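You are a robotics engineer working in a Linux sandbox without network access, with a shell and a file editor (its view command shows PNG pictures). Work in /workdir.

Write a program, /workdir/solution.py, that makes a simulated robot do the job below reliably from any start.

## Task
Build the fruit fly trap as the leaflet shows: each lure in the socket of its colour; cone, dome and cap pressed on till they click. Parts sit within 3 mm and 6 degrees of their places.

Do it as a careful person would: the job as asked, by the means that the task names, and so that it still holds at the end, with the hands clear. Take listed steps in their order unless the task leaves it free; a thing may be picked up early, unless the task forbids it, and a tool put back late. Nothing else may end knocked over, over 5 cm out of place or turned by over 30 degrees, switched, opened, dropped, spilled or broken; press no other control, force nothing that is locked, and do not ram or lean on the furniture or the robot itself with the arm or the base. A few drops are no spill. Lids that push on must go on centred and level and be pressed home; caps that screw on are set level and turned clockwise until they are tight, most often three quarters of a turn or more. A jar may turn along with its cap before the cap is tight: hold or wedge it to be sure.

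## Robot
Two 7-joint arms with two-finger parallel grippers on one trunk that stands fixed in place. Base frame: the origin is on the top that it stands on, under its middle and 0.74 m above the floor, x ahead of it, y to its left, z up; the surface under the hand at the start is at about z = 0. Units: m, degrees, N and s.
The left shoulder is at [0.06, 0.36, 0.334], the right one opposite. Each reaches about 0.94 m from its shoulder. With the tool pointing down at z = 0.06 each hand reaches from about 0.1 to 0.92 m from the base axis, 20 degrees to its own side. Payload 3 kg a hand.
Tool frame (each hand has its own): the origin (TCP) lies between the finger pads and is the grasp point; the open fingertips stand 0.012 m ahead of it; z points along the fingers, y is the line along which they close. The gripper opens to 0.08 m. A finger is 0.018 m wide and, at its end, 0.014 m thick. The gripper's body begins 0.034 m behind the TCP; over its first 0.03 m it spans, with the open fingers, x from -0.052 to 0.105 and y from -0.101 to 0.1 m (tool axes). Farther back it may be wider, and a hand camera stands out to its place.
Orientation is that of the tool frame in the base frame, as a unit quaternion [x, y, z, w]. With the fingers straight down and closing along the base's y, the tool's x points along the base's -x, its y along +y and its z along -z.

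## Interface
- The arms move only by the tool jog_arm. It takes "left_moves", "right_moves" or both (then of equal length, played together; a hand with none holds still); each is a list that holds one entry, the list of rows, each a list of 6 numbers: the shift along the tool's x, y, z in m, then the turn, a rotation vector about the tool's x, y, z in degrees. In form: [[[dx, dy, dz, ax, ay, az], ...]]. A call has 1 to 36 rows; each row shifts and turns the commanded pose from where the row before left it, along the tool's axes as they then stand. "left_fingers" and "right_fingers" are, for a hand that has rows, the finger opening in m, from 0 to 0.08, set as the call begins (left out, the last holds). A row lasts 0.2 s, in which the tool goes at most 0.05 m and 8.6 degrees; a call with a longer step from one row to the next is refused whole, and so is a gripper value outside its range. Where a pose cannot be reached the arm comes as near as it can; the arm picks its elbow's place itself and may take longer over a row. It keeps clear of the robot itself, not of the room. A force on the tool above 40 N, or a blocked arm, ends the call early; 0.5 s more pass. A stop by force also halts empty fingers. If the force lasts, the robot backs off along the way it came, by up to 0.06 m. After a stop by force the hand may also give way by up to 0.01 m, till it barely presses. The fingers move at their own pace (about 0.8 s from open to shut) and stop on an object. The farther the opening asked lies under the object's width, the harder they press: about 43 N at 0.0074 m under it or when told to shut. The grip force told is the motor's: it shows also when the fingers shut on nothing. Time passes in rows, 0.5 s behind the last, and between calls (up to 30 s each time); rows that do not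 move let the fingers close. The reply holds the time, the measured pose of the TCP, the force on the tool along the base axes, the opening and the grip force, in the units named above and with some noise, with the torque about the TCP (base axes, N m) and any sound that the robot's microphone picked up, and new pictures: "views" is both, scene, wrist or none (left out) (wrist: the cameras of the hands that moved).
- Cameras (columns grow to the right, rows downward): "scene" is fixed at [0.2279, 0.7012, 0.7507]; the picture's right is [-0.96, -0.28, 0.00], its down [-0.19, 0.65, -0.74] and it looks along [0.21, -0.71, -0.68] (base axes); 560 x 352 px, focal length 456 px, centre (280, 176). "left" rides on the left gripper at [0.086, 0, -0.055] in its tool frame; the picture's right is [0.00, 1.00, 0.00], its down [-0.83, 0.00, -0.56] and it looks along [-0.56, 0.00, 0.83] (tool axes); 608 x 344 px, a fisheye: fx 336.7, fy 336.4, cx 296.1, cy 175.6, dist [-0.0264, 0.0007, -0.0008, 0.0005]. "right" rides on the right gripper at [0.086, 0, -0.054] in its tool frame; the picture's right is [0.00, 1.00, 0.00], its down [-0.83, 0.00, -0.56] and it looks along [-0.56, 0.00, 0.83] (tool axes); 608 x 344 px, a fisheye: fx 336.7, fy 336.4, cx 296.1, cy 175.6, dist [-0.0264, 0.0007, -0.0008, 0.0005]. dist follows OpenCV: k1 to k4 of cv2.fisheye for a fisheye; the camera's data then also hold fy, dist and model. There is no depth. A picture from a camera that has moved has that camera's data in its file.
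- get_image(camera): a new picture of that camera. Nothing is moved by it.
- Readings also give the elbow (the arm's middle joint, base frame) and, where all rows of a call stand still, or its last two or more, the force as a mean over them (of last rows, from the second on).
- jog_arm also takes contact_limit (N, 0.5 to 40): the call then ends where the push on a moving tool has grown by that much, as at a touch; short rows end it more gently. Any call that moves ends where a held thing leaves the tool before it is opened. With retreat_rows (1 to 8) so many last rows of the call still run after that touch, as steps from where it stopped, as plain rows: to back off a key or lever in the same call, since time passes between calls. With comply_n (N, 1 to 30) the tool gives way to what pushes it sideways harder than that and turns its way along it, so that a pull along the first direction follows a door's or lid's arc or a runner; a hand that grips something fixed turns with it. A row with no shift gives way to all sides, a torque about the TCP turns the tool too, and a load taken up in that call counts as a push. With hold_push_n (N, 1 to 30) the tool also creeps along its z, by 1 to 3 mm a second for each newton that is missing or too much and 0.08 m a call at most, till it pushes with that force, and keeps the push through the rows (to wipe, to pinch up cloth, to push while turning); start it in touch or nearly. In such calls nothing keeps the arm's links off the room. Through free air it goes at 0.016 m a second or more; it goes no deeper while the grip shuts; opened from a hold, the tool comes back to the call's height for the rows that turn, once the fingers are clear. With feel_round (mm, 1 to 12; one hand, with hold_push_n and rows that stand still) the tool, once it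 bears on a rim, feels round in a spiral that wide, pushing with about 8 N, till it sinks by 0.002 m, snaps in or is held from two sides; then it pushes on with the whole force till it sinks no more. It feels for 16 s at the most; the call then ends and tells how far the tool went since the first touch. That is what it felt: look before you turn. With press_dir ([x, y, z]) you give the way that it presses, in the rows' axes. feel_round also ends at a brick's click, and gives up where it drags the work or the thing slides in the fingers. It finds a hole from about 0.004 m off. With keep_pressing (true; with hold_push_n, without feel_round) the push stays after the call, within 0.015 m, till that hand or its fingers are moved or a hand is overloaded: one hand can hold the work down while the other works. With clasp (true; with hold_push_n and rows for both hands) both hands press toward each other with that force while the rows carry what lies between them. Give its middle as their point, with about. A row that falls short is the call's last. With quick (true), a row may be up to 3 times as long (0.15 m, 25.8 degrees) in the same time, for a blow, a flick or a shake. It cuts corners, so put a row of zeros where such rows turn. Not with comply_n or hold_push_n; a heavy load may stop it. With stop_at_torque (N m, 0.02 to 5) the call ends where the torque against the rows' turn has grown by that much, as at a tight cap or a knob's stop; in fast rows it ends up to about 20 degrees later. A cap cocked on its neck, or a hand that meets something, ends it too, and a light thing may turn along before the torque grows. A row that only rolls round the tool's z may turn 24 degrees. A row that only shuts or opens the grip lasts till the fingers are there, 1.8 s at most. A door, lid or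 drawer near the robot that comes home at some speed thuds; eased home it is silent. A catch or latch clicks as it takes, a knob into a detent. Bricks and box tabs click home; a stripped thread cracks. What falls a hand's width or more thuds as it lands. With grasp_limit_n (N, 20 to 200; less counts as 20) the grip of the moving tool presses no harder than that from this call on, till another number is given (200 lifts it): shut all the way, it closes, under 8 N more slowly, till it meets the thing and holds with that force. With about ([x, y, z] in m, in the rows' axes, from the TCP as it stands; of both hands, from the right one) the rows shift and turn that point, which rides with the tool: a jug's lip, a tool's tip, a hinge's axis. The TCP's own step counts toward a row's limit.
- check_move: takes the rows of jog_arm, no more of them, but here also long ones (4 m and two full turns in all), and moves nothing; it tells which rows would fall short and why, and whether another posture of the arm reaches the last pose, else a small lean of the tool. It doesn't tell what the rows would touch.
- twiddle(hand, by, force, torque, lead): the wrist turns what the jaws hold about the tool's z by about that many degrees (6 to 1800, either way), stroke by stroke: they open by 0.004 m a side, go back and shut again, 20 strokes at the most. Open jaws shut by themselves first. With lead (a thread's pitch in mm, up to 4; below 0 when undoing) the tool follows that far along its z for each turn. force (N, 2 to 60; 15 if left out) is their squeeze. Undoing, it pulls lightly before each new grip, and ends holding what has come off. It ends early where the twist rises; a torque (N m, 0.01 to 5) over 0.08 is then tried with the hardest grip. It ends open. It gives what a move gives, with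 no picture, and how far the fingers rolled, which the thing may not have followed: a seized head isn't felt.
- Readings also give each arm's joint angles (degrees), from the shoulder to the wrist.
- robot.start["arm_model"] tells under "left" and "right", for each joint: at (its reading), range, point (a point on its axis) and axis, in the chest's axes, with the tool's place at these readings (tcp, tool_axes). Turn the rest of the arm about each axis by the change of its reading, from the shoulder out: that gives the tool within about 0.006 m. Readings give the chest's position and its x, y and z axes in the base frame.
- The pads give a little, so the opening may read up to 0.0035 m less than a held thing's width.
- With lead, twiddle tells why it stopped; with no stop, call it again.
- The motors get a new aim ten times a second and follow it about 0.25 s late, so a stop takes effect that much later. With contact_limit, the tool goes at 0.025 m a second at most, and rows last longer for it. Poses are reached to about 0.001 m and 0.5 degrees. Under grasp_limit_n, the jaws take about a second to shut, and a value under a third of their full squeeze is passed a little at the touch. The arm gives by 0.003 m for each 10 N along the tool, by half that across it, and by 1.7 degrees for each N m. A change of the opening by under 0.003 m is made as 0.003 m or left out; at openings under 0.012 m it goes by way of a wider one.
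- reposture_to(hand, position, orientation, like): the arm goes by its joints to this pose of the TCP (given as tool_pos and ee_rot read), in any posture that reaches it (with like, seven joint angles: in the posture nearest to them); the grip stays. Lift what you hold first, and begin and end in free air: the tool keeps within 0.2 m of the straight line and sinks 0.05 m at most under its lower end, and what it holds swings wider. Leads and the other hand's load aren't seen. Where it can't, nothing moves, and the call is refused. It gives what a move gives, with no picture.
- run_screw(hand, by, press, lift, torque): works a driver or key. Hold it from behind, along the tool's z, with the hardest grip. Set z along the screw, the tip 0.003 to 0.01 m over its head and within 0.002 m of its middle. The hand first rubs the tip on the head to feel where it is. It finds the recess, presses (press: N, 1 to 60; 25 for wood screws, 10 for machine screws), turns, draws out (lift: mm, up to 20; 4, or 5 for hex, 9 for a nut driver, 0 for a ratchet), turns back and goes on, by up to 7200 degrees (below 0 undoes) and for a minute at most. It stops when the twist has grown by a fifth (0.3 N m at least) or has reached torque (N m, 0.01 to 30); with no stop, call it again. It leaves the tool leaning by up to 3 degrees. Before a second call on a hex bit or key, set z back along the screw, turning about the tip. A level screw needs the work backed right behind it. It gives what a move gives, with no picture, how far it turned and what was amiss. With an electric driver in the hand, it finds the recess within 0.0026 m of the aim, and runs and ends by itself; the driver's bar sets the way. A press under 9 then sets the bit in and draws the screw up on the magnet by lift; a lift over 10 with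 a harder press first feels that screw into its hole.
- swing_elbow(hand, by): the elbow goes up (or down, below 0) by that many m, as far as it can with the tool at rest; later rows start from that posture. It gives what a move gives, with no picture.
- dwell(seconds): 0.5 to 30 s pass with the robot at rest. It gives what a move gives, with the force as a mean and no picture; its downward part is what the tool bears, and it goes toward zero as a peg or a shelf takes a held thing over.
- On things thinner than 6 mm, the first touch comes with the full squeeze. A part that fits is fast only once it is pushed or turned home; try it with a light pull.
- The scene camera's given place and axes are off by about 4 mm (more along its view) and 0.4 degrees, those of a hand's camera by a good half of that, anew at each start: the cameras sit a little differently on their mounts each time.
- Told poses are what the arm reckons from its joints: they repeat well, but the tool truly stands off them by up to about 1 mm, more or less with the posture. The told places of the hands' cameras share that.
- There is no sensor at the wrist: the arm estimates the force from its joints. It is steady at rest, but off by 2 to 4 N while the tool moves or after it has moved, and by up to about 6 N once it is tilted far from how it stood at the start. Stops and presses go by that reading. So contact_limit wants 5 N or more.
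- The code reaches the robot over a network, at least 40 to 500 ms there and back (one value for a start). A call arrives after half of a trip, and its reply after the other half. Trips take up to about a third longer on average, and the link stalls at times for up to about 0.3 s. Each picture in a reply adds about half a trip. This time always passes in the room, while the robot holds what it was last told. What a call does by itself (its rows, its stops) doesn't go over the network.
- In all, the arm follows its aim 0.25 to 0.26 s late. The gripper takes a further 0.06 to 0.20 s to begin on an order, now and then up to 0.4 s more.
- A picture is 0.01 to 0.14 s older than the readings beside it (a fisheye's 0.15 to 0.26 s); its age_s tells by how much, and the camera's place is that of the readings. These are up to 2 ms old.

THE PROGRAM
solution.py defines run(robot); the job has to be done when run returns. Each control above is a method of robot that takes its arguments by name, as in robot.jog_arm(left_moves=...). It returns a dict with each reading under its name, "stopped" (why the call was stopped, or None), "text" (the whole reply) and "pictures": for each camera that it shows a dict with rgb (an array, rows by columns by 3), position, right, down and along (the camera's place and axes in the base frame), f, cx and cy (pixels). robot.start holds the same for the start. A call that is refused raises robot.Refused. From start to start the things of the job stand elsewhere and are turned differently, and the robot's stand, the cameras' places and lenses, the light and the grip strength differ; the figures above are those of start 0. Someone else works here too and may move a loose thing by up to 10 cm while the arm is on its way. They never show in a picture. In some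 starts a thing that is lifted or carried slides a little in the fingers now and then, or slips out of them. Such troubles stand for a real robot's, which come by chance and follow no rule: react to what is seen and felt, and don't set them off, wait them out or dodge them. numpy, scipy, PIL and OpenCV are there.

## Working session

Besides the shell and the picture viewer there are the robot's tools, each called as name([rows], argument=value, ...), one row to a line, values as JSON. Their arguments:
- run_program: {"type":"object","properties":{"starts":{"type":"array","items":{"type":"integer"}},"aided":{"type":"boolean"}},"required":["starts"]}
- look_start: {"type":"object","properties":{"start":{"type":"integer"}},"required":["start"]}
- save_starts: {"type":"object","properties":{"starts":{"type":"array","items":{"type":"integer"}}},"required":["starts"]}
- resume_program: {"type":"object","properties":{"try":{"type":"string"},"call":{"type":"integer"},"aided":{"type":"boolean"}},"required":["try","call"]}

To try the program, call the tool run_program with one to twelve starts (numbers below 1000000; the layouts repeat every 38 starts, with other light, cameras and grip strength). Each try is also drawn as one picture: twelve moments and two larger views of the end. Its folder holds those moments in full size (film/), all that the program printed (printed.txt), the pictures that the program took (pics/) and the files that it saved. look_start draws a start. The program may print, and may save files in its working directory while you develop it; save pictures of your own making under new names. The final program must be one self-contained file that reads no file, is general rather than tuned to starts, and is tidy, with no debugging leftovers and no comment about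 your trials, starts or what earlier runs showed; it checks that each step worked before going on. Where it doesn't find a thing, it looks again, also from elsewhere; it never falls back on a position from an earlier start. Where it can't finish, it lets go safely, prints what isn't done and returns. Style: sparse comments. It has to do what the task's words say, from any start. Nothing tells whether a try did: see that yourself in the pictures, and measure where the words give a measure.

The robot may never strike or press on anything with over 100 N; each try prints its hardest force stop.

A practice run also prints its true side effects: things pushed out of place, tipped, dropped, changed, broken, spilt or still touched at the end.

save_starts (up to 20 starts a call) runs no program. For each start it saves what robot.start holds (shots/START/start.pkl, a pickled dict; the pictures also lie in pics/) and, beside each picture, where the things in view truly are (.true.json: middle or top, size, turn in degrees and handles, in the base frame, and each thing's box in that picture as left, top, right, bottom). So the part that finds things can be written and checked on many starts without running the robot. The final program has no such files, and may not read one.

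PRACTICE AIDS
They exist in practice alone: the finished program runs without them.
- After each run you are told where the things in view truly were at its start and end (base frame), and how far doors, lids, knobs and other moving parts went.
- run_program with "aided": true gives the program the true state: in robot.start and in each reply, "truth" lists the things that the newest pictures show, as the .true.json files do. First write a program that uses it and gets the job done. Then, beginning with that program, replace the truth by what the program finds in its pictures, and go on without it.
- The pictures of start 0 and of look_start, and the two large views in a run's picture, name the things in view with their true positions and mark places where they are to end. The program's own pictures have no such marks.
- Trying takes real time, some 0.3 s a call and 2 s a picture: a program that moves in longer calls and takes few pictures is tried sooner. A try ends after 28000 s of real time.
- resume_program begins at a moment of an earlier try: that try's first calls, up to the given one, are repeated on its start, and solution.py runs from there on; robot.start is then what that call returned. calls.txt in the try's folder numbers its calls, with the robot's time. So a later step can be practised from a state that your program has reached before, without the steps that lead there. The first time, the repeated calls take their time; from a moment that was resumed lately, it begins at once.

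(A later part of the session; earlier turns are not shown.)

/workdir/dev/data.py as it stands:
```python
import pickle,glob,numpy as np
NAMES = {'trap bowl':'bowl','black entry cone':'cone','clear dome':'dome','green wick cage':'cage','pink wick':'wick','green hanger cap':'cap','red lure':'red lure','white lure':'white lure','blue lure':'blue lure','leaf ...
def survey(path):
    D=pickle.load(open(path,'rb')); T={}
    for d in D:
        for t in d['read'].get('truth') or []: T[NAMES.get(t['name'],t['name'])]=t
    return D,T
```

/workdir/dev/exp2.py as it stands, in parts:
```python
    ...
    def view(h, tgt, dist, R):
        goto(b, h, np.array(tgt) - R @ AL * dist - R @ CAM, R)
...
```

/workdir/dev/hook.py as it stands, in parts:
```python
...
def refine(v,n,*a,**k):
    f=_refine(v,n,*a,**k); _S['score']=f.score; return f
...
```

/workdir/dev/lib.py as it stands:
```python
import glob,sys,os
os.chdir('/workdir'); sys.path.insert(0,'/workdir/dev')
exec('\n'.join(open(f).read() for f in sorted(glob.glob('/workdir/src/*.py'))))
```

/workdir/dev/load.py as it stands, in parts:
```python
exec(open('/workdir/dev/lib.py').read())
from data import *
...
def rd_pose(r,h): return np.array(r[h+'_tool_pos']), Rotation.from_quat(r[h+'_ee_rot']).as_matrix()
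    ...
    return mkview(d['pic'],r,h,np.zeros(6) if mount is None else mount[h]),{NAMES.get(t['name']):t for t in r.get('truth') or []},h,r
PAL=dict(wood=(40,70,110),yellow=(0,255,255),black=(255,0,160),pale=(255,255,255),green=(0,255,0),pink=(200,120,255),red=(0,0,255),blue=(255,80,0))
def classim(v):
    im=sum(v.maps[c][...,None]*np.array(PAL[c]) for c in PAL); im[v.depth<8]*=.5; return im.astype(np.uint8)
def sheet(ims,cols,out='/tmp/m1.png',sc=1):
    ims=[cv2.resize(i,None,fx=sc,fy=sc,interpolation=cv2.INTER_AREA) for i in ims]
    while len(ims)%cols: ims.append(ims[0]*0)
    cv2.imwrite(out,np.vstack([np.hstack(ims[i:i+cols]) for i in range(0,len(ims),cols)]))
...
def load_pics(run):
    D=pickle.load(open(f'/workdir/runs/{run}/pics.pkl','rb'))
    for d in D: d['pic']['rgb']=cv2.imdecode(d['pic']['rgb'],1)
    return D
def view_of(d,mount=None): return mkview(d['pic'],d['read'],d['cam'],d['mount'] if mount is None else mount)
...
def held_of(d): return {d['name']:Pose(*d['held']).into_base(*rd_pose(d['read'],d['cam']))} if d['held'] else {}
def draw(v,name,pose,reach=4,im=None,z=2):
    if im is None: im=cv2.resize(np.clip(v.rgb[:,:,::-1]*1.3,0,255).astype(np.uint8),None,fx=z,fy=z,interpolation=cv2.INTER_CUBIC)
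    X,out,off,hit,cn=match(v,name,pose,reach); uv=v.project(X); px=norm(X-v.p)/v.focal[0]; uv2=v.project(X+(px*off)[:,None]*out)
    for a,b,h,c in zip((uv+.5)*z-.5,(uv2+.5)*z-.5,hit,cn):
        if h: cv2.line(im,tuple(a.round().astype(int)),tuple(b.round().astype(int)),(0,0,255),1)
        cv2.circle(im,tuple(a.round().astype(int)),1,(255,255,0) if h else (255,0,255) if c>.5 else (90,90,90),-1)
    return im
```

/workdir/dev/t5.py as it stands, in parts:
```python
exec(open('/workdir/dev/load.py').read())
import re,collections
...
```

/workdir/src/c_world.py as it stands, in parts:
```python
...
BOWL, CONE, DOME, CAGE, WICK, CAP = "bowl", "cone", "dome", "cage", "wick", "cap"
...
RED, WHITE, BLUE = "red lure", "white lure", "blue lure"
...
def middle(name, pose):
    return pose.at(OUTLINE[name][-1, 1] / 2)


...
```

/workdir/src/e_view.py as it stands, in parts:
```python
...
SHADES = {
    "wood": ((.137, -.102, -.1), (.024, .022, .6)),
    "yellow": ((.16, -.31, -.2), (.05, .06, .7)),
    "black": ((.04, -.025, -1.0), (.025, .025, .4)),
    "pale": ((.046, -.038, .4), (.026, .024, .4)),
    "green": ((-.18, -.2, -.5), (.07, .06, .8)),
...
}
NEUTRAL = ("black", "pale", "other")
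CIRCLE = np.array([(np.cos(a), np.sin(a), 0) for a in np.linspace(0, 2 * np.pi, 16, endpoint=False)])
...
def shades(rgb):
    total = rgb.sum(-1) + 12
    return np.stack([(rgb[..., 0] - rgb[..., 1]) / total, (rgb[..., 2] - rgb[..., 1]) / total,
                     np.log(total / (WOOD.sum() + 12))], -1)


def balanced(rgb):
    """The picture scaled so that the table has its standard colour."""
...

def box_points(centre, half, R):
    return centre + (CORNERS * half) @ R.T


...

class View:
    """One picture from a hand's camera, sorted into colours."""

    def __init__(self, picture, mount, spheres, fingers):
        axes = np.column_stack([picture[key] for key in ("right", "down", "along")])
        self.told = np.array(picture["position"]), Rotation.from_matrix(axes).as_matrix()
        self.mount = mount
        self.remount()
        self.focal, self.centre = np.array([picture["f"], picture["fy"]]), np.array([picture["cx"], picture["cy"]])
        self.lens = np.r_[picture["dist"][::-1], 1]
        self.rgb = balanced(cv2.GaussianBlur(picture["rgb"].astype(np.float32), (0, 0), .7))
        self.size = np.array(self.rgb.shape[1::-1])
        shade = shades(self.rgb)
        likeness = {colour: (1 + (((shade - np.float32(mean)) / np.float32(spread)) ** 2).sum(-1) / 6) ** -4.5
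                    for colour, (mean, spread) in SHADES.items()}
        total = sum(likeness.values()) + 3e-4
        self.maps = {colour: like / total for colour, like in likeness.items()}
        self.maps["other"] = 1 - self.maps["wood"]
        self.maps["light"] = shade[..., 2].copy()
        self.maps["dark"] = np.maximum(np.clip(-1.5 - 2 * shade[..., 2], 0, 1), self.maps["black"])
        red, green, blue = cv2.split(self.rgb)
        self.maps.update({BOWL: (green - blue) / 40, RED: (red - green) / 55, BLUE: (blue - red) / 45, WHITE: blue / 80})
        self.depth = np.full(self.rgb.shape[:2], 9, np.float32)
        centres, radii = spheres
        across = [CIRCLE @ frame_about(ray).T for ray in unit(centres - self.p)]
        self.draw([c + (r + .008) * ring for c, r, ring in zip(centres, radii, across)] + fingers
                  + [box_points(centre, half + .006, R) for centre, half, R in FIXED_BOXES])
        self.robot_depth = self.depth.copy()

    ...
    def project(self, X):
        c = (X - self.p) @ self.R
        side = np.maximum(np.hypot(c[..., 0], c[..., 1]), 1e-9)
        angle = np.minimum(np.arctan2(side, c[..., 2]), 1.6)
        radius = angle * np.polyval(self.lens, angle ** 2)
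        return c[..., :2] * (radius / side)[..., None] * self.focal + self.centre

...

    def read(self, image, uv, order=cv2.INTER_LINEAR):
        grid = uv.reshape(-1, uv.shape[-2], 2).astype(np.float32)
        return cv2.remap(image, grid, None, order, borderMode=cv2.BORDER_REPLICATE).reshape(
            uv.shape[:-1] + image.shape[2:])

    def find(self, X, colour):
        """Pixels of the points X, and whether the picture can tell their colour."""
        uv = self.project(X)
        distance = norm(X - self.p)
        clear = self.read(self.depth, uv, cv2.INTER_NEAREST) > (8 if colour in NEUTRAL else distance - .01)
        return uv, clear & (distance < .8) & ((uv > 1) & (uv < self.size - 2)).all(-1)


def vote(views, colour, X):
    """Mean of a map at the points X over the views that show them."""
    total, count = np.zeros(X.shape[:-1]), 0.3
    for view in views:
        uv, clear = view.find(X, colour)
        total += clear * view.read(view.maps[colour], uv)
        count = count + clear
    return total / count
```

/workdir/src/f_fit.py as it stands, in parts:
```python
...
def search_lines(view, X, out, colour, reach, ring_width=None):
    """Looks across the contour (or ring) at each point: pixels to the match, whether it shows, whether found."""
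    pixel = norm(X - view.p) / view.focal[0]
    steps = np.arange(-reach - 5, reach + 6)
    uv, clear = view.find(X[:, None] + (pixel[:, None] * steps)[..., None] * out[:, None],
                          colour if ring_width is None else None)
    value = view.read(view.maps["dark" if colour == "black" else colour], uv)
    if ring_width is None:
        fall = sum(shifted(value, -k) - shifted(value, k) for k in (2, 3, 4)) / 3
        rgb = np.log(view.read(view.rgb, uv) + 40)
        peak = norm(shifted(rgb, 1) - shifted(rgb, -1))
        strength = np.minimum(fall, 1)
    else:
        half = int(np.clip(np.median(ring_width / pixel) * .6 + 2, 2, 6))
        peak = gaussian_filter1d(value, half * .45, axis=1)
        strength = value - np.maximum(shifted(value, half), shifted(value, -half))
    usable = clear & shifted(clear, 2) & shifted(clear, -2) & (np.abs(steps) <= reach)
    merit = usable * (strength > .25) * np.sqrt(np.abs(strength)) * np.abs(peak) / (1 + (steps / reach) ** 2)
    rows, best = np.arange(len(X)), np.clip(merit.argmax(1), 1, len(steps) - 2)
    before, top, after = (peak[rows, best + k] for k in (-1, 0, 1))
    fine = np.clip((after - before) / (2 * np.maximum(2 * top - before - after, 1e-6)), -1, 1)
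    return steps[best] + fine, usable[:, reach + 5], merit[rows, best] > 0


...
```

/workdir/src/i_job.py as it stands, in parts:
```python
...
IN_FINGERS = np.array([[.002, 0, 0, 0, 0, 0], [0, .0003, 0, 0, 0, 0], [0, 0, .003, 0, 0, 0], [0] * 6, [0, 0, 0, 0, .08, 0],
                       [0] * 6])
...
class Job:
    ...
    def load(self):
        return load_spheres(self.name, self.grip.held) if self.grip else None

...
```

```bash
cd /workdir && grep -n "pick dome" runs/011_start0/log.txt | head -1; sed -n '/pick dome/,$p' runs/011_start0/log.txt | head -48 | cut -c1-260; head -24 runs/011_start6/log.txt | tail -2; sed -n '/pick red/,$p' runs/011_start6/log.txt | head -22 | cut -c1-300
```

```text
53:[112 327] === pick dome left pitch 0 cost 0.3
[112 327] === pick dome left pitch 0 cost 0.3
[117 341]   confirm dome True 0.68 [ 0.2662 -0.099   0.    ] err [1.2, 1.0, 0.0] tilt 0/0.0
[121 350]   held w 46.8 [-1.1, -0.4, 99.6] err [1.9, 0.5, -0.0] tilt 0/0.0 | seen 0.70 [-1.1, -0.0, 97.8] 2.6 err [-0.6, 0.2, 1.7] tilt 0/2.6
[124 357]   held w 46.8 [-1.1, -0.4, 99.6] err [0.4, 1.4, -0.3] tilt 0/0.3 | seen 0.69 [2.7, 0.2, 98.6] -1.6 err [-0.7, -0.6, 0.7] tilt 0/1.8
[124 357]   confirm bowl True 0.85 [0.2573 0.1034 0.    ] err [-0.7, -0.6, 0.0] tilt 0/0.0 yaw 0.4
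[127 362]   held w 46.5 [-1.1, -0.4, 99.6] err [-0.0, 2.0, 6.6] tilt 0/0.2 | seen 0.72 [2.1, 0.4, 105.4] -0.9 err [-1.4, -0.2, 0.8] tilt 0/1.0
[127 362]    seek bowl 1 0.00 [0. 0. 0.] [0. 0. 1.] err [-258.0, -104.0, 0.0] tilt 0/0.0 yaw -30.0
[127 362]   confirm bowl True 0.57 [0.257  0.1037 0.    ] err [-1.0, -0.3, 0.0] tilt 0/0.0 yaw 0.4
[129 365]    .. ['stopped in row 3']
[129 365]      z 8.3 xy [0.6, -0.4] F [0.0, 0.0, 3.0]
[130 365]    TRUTH moved bowl [0.257, 0.103, 0.024] [0.252, 0.101, 0.024] 0
[130 365]    TRUTH moved white lure [0.237, 0.068, 0.036] [0.229, 0.067, 0.036] 0
[130 365]    TRUTH moved blue lure [0.297, 0.103, 0.036] [0.293, 0.098, 0.036] 0
[130 365]    TRUTH moved cone [0.257, 0.103, 0.049] [0.252, 0.101, 0.049] 0
[130 383]    .. ['the left tool went since the first touch: [-0.0051, -0.001, -0.0003]']
[130 383]      z 7.7 xy [-4.2, -1.0] F [1.0, 1.0, 9.0]
[131 385]      z 53.2 xy [-5.4, 0.2] F [-0.0, 0.0, 0.0]
Trying again: the dome did not go home.
[134 391]   held w 46.5 [-1.1, -0.4, 99.6] err [1.1, 0.8, 6.2] tilt 0/0.2 | seen 0.74 [2.6, 0.1, 105.5] -1.3 err [-0.9, -0.7, 0.3] tilt 0/1.5
[134 391]   confirm bowl True 0.70 [0.2514 0.101  0.    ] err [-0.6, 0.0, 0.0] tilt 0/0.0 yaw 4.4
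[137 396]   held w 46.5 [-1.1, -0.4, 99.6] err [1.0, 1.0, 6.1] tilt 0/0.4 | seen 0.65 [2.5, 0.0, 105.5] -1.0 err [-1.1, -0.5, 0.2] tilt 0/0.9
[137 396]    seek bowl 1 0.00 [0. 0. 0.] [0. 0. 1.] err [-252.0, -101.0, 0.0] tilt 0/0.0 yaw -26.0
[137 396]   confirm bowl True 0.45 [0.2517 0.1012 0.    ] err [-0.3, 0.2, 0.0] tilt 0/0.0 yaw 4.4
[139 400]    .. ['stopped in row 4']
[139 400]      z 7.7 xy [0.6, -0.7] F [2.0, -1.0, 4.0]
[140 400]    TRUTH moved bowl [0.251, 0.1, 0.024] [0.246, 0.101, 0.024] 0
[140 400]    TRUTH moved white lure [0.228, 0.067, 0.036] [0.221, 0.069, 0.036] 0
[140 400]    TRUTH moved blue lure [0.291, 0.097, 0.036] [0.286, 0.095, 0.036] 0
[140 400]    TRUTH moved cone [0.251, 0.1, 0.049] [0.246, 0.101, 0.049] 0
[140 418]    .. ['the left tool went since the first touch: [-0.0048, 0.0018, -0.0001]']
[140 418]      z 7.6 xy [-4.1, 1.1] F [1.0, -1.0, 9.0]
[141 420]      z 52.4 xy [-4.5, 2.9] F [-0.0, -1.0, -2.0]
Trying again: the dome did not go home.
[144 425]   held w 46.5 [-1.1, -0.4, 99.6] err [1.3, -0.1, 5.7] tilt 0/0.1 | seen 0.65 [2.7, -0.1, 104.5] -2.1 err [-0.6, -0.3, 0.8] tilt 0/2.2
[144 425]    seek bowl 1 0.00 [0. 0. 0.] [0. 0. 1.] err [-246.0, -101.0, 0.0] tilt 0/0.0 yaw -22.0
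[144 425]   confirm bowl True 0.58 [0.2459 0.1011 0.    ] err [-0.1, 0.1, 0.0] tilt 0/0.0 yaw 8.4
[147 430]   held w 46.5 [-1.1, -0.4, 99.6] err [1.9, 0.1, 6.8] tilt 0/0.2 | seen 0.73 [2.6, 0.2, 105.3] -1.1 err [-0.8, -0.0, 1.1] tilt 0/1.2
[147 430]    seek bowl 1 0.00 [0. 0. 0.] [0. 0. 1.] err [-246.0, -101.0, 0.0] tilt 0/0.0 yaw -22.0
[147 430]   confirm bowl True 0.46 [0.2459 0.1013 0.    ] err [-0.1, 0.3, 0.0] tilt 0/0.0 yaw 8.4
[149 434]    .. ['stopped in row 4']
[149 434]      z 8.2 xy [0.7, -0.1] F [2.0, -0.0, 2.0]
[150 434]    TRUTH moved bowl [0.245, 0.101, 0.024] [0.243, 0.096, 0.024] 0
[150 434]    TRUTH moved red lure [0.23, 0.139, 0.036] [0.231, 0.135, 0.036] 0
[150 434]    TRUTH moved white lure [0.22, 0.07, 0.036] [0.215, 0.066, 0.036] 0
[150 434]    TRUTH moved blue lure [0.285, 0.095, 0.036] [0.282, 0.087, 0.036] 0
[150 434]    TRUTH moved cone [0.245, 0.101, 0.049] [0.243, 0.096, 0.049] 0
[150 452]    .. ['the left tool went since the first touch: [-0.0026, -0.0044, 0.0]']
[150 452]      z 7.6 xy [-1.0, -5.1] F [0.0, -0.0, 9.0]
[68 189]   confirm bowl True 0.49 [ 0.1896  0.1482 -0.    ] err [5.6, 5.2, -0.0] tilt 0/0.0 yaw -4.4
[70 192]    .. ['stopped in row 4']
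[52 156] === pick red lure right pitch -36 cost 1.9
[57 169]   confirm red lure True 0.80 [0.1668 0.2828 0.    ] err [-1.2, 0.8, 0.0] tilt 0/0.0
[61 177]   held w 16.2 [37.1, 0.8, 50.4] err [-1.0, 0.2, 0.0] tilt 0/0.0 | seen 0.83 [35.7, 0.9, 53.5] 2.7 err [-2.4, 0.9, -1.7] tilt 0/2.7
[65 185]   held w 16.2 [37.1, 0.8, 50.4] err [-0.9, -1.1, -0.3] tilt 0/0.1 | seen 0.69 [36.2, 0.8, 53.1] 1.1 err [-2.4, -1.9, -1.9] tilt 0/1.2
[65 185]   confirm bowl True 0.80 [ 0.1857  0.1436 -0.    ] err [1.7, 0.6, -0.0] tilt 0/0.0 yaw -3.2
[68 189]   held w 16.2 [37.1, 0.8, 50.4] err [0.1, -1.5, -0.4] tilt 0/0.4 | seen 0.71 [36.0, 0.1, 53.4] 0.9 err [-2.0, -2.0, -2.2] tilt 0/0.6
[68 189]    seek bowl 1 0.00 [0. 0. 0.] [0. 0. 1.] err [-184.0, -143.0, 0.0] tilt 0/0.0 yaw -168.0
[68 189]   confirm bowl True 0.49 [ 0.1896  0.1482 -0.    ] err [5.6, 5.2, -0.0] tilt 0/0.0 yaw -4.4
[70 192]    .. ['stopped in row 4']
[70 192]      z 20.0 xy [-0.3, 0.6] F [-0.0, 1.0, 0.0]
[71 192]    TRUTH moved bowl [0.184, 0.143, 0.024] [0.185, 0.153, 0.024] 0
[71 192]    TRUTH moved cone [0.184, 0.143, 0.049] [0.185, 0.153, 0.049] 0
[71 209]    .. ['the right tool went since the first touch: [-0.0028, -0.0048, -0.0002]']
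[71 209]      z 19.7 xy [-2.8, -4.1] F [1.0, 1.0, 7.0]
[72 211]      z 81.5 xy [-4.3, -4.5] F [2.0, 1.0, -1.0]
Trying again: the red lure did not go home.
[75 218]   held w 16.0 [37.1, 0.8, 50.4] err [-1.3, 2.0, 2.3] tilt 2/0.3 | seen 0.85 [38.8, 1.1, 53.3] 0.3 err [-1.6, 2.1, -1.0] tilt 2/0.4
[75 218]   confirm bowl True 0.66 [ 0.1844  0.1525 -0.    ] err [-0.6, -0.5, -0.0] tilt 0/0.0 yaw -0.9
[78 222]   held w 16.0 [37.1, 0.8, 50.4] err [-1.3, 1.8, 1.8] tilt 1/0.3 | seen 0.57 [44.0, 0.9, 49.7] -5.4 err [-1.5, -1.2, -1.8] tilt 1/5.0
[78 222]   confirm bowl True 0.62 [ 0.1832  0.1537 -0.    ] err [-1.8, 0.7, -0.0] tilt 0/0.0 yaw -1.0
[80 227]    .. ['stopped in row 1']
[80 227]      z 3.0 xy [-0.6, -0.3] F [0.0, 2.0, 1.0]
```

```bash
cd /workdir && python - <<'E'
def sub(f,a,b,n=1):
    s=open('/workdir/'+f).read(); assert a in s,(f,a); open('/workdir/'+f,'w').write(s.replace(a,b))
s=open('src/e_view.py').read()
old=s[s.index("        self.rgb = balanced("):s.index("        self.depth = np.full(")]
new='''        rgb = balanced(cv2.GaussianBlur(picture["rgb"].astype(np.float32), (0, 0), .7))
        self.size = np.array(rgb.shape[1::-1])
        self.maps = {key: (np.clip(image, -15, 15) * MAP_STEPS).astype(np.int16) for key, image in colour_maps(rgb).items()}
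'''
s=s.replace(old,new)
s=s.replace('''def box_points(''','''def colour_maps(rgb):
    """How much each pixel is of each colour, and the channels in which the bowl's rings stand out."""
    shade = shades(rgb).astype(np.float32)
    likeness = {colour: (1 + (((shade - np.float32(mean)) / np.float32(spread)) ** 2).sum(-1) / 6) ** -4.5
                for colour, (mean, spread) in SHADES.items()}
    total = sum(likeness.values()) + 3e-4
    maps = {colour: like / total for colour, like in likeness.items()}
    red, green, blue = cv2.split(rgb)
    return {**maps, "other": 1 - maps["wood"], "light": shade[..., 2], "tone": np.log(rgb + 40),
            "dark": np.maximum(np.clip(-1.5 - 2 * shade[..., 2], 0, 1), maps["black"]),
            BOWL: (green - blue) / 40, RED: (red - green) / 55, BLUE: (blue - red) / 45, WHITE: blue / 80}


def box_points(''',1)
s=s.replace('NEUTRAL = (','MAP_STEPS = 2048\nNEUTRAL = (')
old=s[s.index("    def read(self"):s.index("    def find(self")]
s=s.replace(old,'''    def read(self, key, uv):
        return sample(self.maps[key], uv, cv2.INTER_LINEAR) / MAP_STEPS

''')
s=s.replace("self.read(self.depth, uv, cv2.INTER_NEAREST)","sample(self.depth, uv, cv2.INTER_NEAREST)").replace("view.read(view.maps[colour], uv)","view.read(colour, uv)")
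s=s.replace('''class View:''','''def sample(image, uv, order):
    places = uv.reshape(-1, uv.shape[-2], 2).astype(np.float32)
    return cv2.remap(image, places, None, order, borderMode=cv2.BORDER_REPLICATE).reshape(uv.shape[:-1] + image.shape[2:])


class View:''')
open('src/e_view.py','w').write(s)
sub('src/f_fit.py','view.read(view.maps["dark" if colour == "black" else colour], uv)','view.read("dark" if colour == "black" else colour, uv)')
sub('src/f_fit.py','rgb = np.log(view.read(view.rgb, uv) + 40)','rgb = view.read("tone", uv)')
sub('dev/load.py','PAL=dict(','View.rgb=property(lambda v: np.exp(v.maps["tone"]/MAP_STEPS)-40)\nPAL=dict(')
sub('dev/load.py','sum(v.maps[c][...,None]*','sum(v.maps[c][...,None]/MAP_STEPS*')
E
sed -i 's/; print({k:m.*//' dev/t6.py; python dev/t6.py
for s in 0 8 22 24; do echo "== $s"; grep -E "survey|=== pick|Trying|first touch" runs/011_start$s/log.txt | cut -c1-150 | sed 's/^\[[0-9 ]*\] //' | tr '\n' ';' | cut -c1-900; echo; done; sed -n '/pick cone/,$p' runs/011_start1/log.txt | grep -v " z " | cut -c1-170 | head -30
```

```text
import 89
views 258
survey 258
plan 258
== 0
survey {'left': [1.5, 2.5, -3.4, 2.9, -2.9, 3.0], 'right': [2.0, -0.1, -1.2, -3.4, 5.2, -2.1]} boxes 12 missing [] ;=== pick cone right pitch 0 cost 0.2;=== pick red lure right pitch -36 cost 3.2;=== pick white lure right pitch 0 cost 0.2;=== pick blue lure right pitch 0 cost 0.1;   .. ['the right tool went since the first touch: [-0.0024, -0.0047, -0.0002]'];=== pick dome left pitch 0 cost 0.3;   .. ['the left tool went since the first touch: [-0.0051, -0.001, -0.0003]'];Trying again: the dome did not go home.;   .. ['the left tool went since the first touch: [-0.0048, 0.0018, -0.0001]'];Trying again: the dome did not go home.;   .. ['the left tool went since the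 first touch: [-0.0026, -0.0044, 0.0]'];Trying again: the dome did not go home.;   .. ['the left tool went since the first touch: [-0.0044, -0.0032, -0.0004]'];Trying again: the dome did not go home.;Trying again: the dome left 

== 8
survey {'left': [2.2, 1.1, 4.3, -2.3, -1.0, -0.5], 'right': [0.2, 0.8, 0.6, 1.2, -0.5, 1.3]} boxes 12 missing [] ;=== pick cone right pitch 0 cost 0.2;=== pick red lure left pitch 0 cost 0.2;=== pick white lure left pitch -12 cost 0.4;=== pick blue lure left pitch 0 cost 0.3;   .. ['the left tool went since the first touch: [-0.0032, -0.0045, -0.0003]'];=== pick dome left pitch -24 cost 1.2;=== pick cage left pitch 24 cost 1.4;=== pick wick left pitch 0 cost 0.2;=== pick cap right pitch 0 cost 0.2;

== 22
survey {'left': [1.8, 0.2, -1.5, -1.0, -1.5, 1.3], 'right': [3.0, -1.5, 1.3, -3.0, 2.4, 0.5]} boxes 12 missing [] ;=== pick cone right pitch 0 cost 0.1;=== pick cone right pitch 0 cost 0.3;=== pick red lure right pitch 0 cost 0.1;=== pick white lure right pitch -24 cost 0.6;   .. ['the right tool went since the first touch: [-0.0048, 0.0025, -0.0001]'];=== pick blue lure right pitch -36 cost 1.1;   .. ['the right tool went since the first touch: [-0.0003, -0.0015, -0.017]', 'stopped in row 2 (right hand): it sank and bears again, or ;=== pick dome right pitch 0 cost 1.0;=== pick cage left pitch -12 cost 0.9;   .. ['the left tool went since the first touch: [0.0003, -0.0003, -0.038]', 'stopped in row 2 (left hand): it sank and bears again, or is ;=== pick wick right pitch 0 cost 0.2;=== pick cap right pitch 0 cost 0.1;

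== 24
survey {'left': [2.5, 1.2, 4.4, 1.7, -3.4, -4.7], 'right': [-0.5, -0.8, 1.8, -0.1, 3.2, -0.1]} boxes 12 missing [] ;=== pick cone right pitch 0 cost 0.2;=== pick red lure right pitch 0 cost 0.2;=== pick white lure right pitch 0 cost 0.2;   .. ['the right tool went since the first touch: [-0.0007, -0.0005, -0.0175]', 'stopped in row 2 (right hand): it sank and bears again, or ;=== pick blue lure right pitch -12 cost 0.9;=== pick dome left pitch 0 cost 2.2;=== pick cage right pitch 0 cost 0.2;   .. ['the right tool went since the first touch: [0.0004, -0.0013, -0.0364]', 'stopped in row 2 (right hand): it sank and bears again, or ;=== pick wick left pitch 0 cost 0.2;=== pick cap right pitch 0 cost 0.2;

[32 76] === pick cone left pitch -12 cost 7.3
[37 90]   confirm cone True 0.81 [0.2237 0.321  0.    ] err [-1.3, -1.0, 0.0] tilt 0/0.0
[41 100]   held w 36.7 [2.9, 0.7, 15.5] err [-1.8, -0.2, 0.0] tilt 0/0.0 | seen 0.45 [3.7, 0.7, 14.7] 0.0 err [-0.8, -0.2, 0.7] tilt 0/0.0
[45 111]    REFUSED hop left
[48 115]    REFUSED hop left
[50 117]    REFUSED hop left
[52 119]    REFUSED hop left
[54 122]    REFUSED hop left
[56 124]    REFUSED hop left
Trying again: the left arm found no way.
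[58 127]    REFUSED hop left
[60 129]    REFUSED hop left
[62 132]    REFUSED hop left
[64 134]    REFUSED hop left
[67 138]    REFUSED hop left
[69 141]    REFUSED hop left
Trying again: the left arm found no way.
[71 143]    REFUSED hop left
[73 146]    REFUSED hop left
[75 148]    REFUSED hop left
[77 152]    hop off [ 17.   0. -17.   2.  -6.  -0.   6.]
[78 152]    REFUSED hop left
[80 155]    REFUSED hop left
[82 157]    REFUSED hop left
Trying again: the left arm found no way.
[84 160]    REFUSED hop left
[86 162]    REFUSED hop left
[88 165]    REFUSED hop left
[90 167]    REFUSED hop left
[94 176]   held w 36.7 [2.9, 0.7, 15.5] err [-0.7, -0.3, -0.5] tilt 0/0.1 | seen 0.71 [4.3, 0.7, 13.5] 0.3 err [1.1, 0.2, 1.2] tilt 0/0.3
```

```bash
cd /workdir && cat > dev/t3.py <<'E'
exec(open('/workdir/dev/load.py').read())
ims=[]
for run,names in (('011_start24',(CONE,RED,WHITE,CAGE,WICK,CAP)),('011_start22',(CONE,BLUE,WHITE,CAGE,WICK,CAP))):
    D=load_pics(run)
    for n in names:
        d=[d for d in D if d['name']==n and d['tag']=='aim' and d['held']][0]; v=view_of(d); v.shade([]); p,R=rd_pose(d['read'],d['cam']); h=held_of(d)[n]
        f=refine([v],n,h,IN_FINGERS@np.kron(np.eye(2),R.T),p,(30,20,14,10,7,5,5))
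        im=draw(v,n,f.pose,5,z=3); c=(v.project(middle(n,f.pose))*3).astype(int); im=cv2.copyMakeBorder(im,300,300,300,300,0)
        ims.append(cv2.resize(im[c[1]+300-290:c[1]+300+290,c[0]+300-(170 if n not in(CAP,CONE,CAGE) else 290):][:, :(340 if n not in(CAP,CONE,CAGE) else 580)],None,fx=1 if n not in(CAP,CONE,CAGE) else .72,fy=1 if n not in(CAP,CONE,CAGE) else .72,interpolation=cv2.INTER_AREA))
thin=[i for i in ims if i.shape[0]==580]; fat=[i for i in ims if i.shape[0]!=580]
cv2.imwrite('/tmp/m1.png',np.hstack([i[:,50:-50] for i in thin])); sheet(fat,3,'/tmp/m2.png')
E
python dev/t3.py
```

```text
(no output)
```

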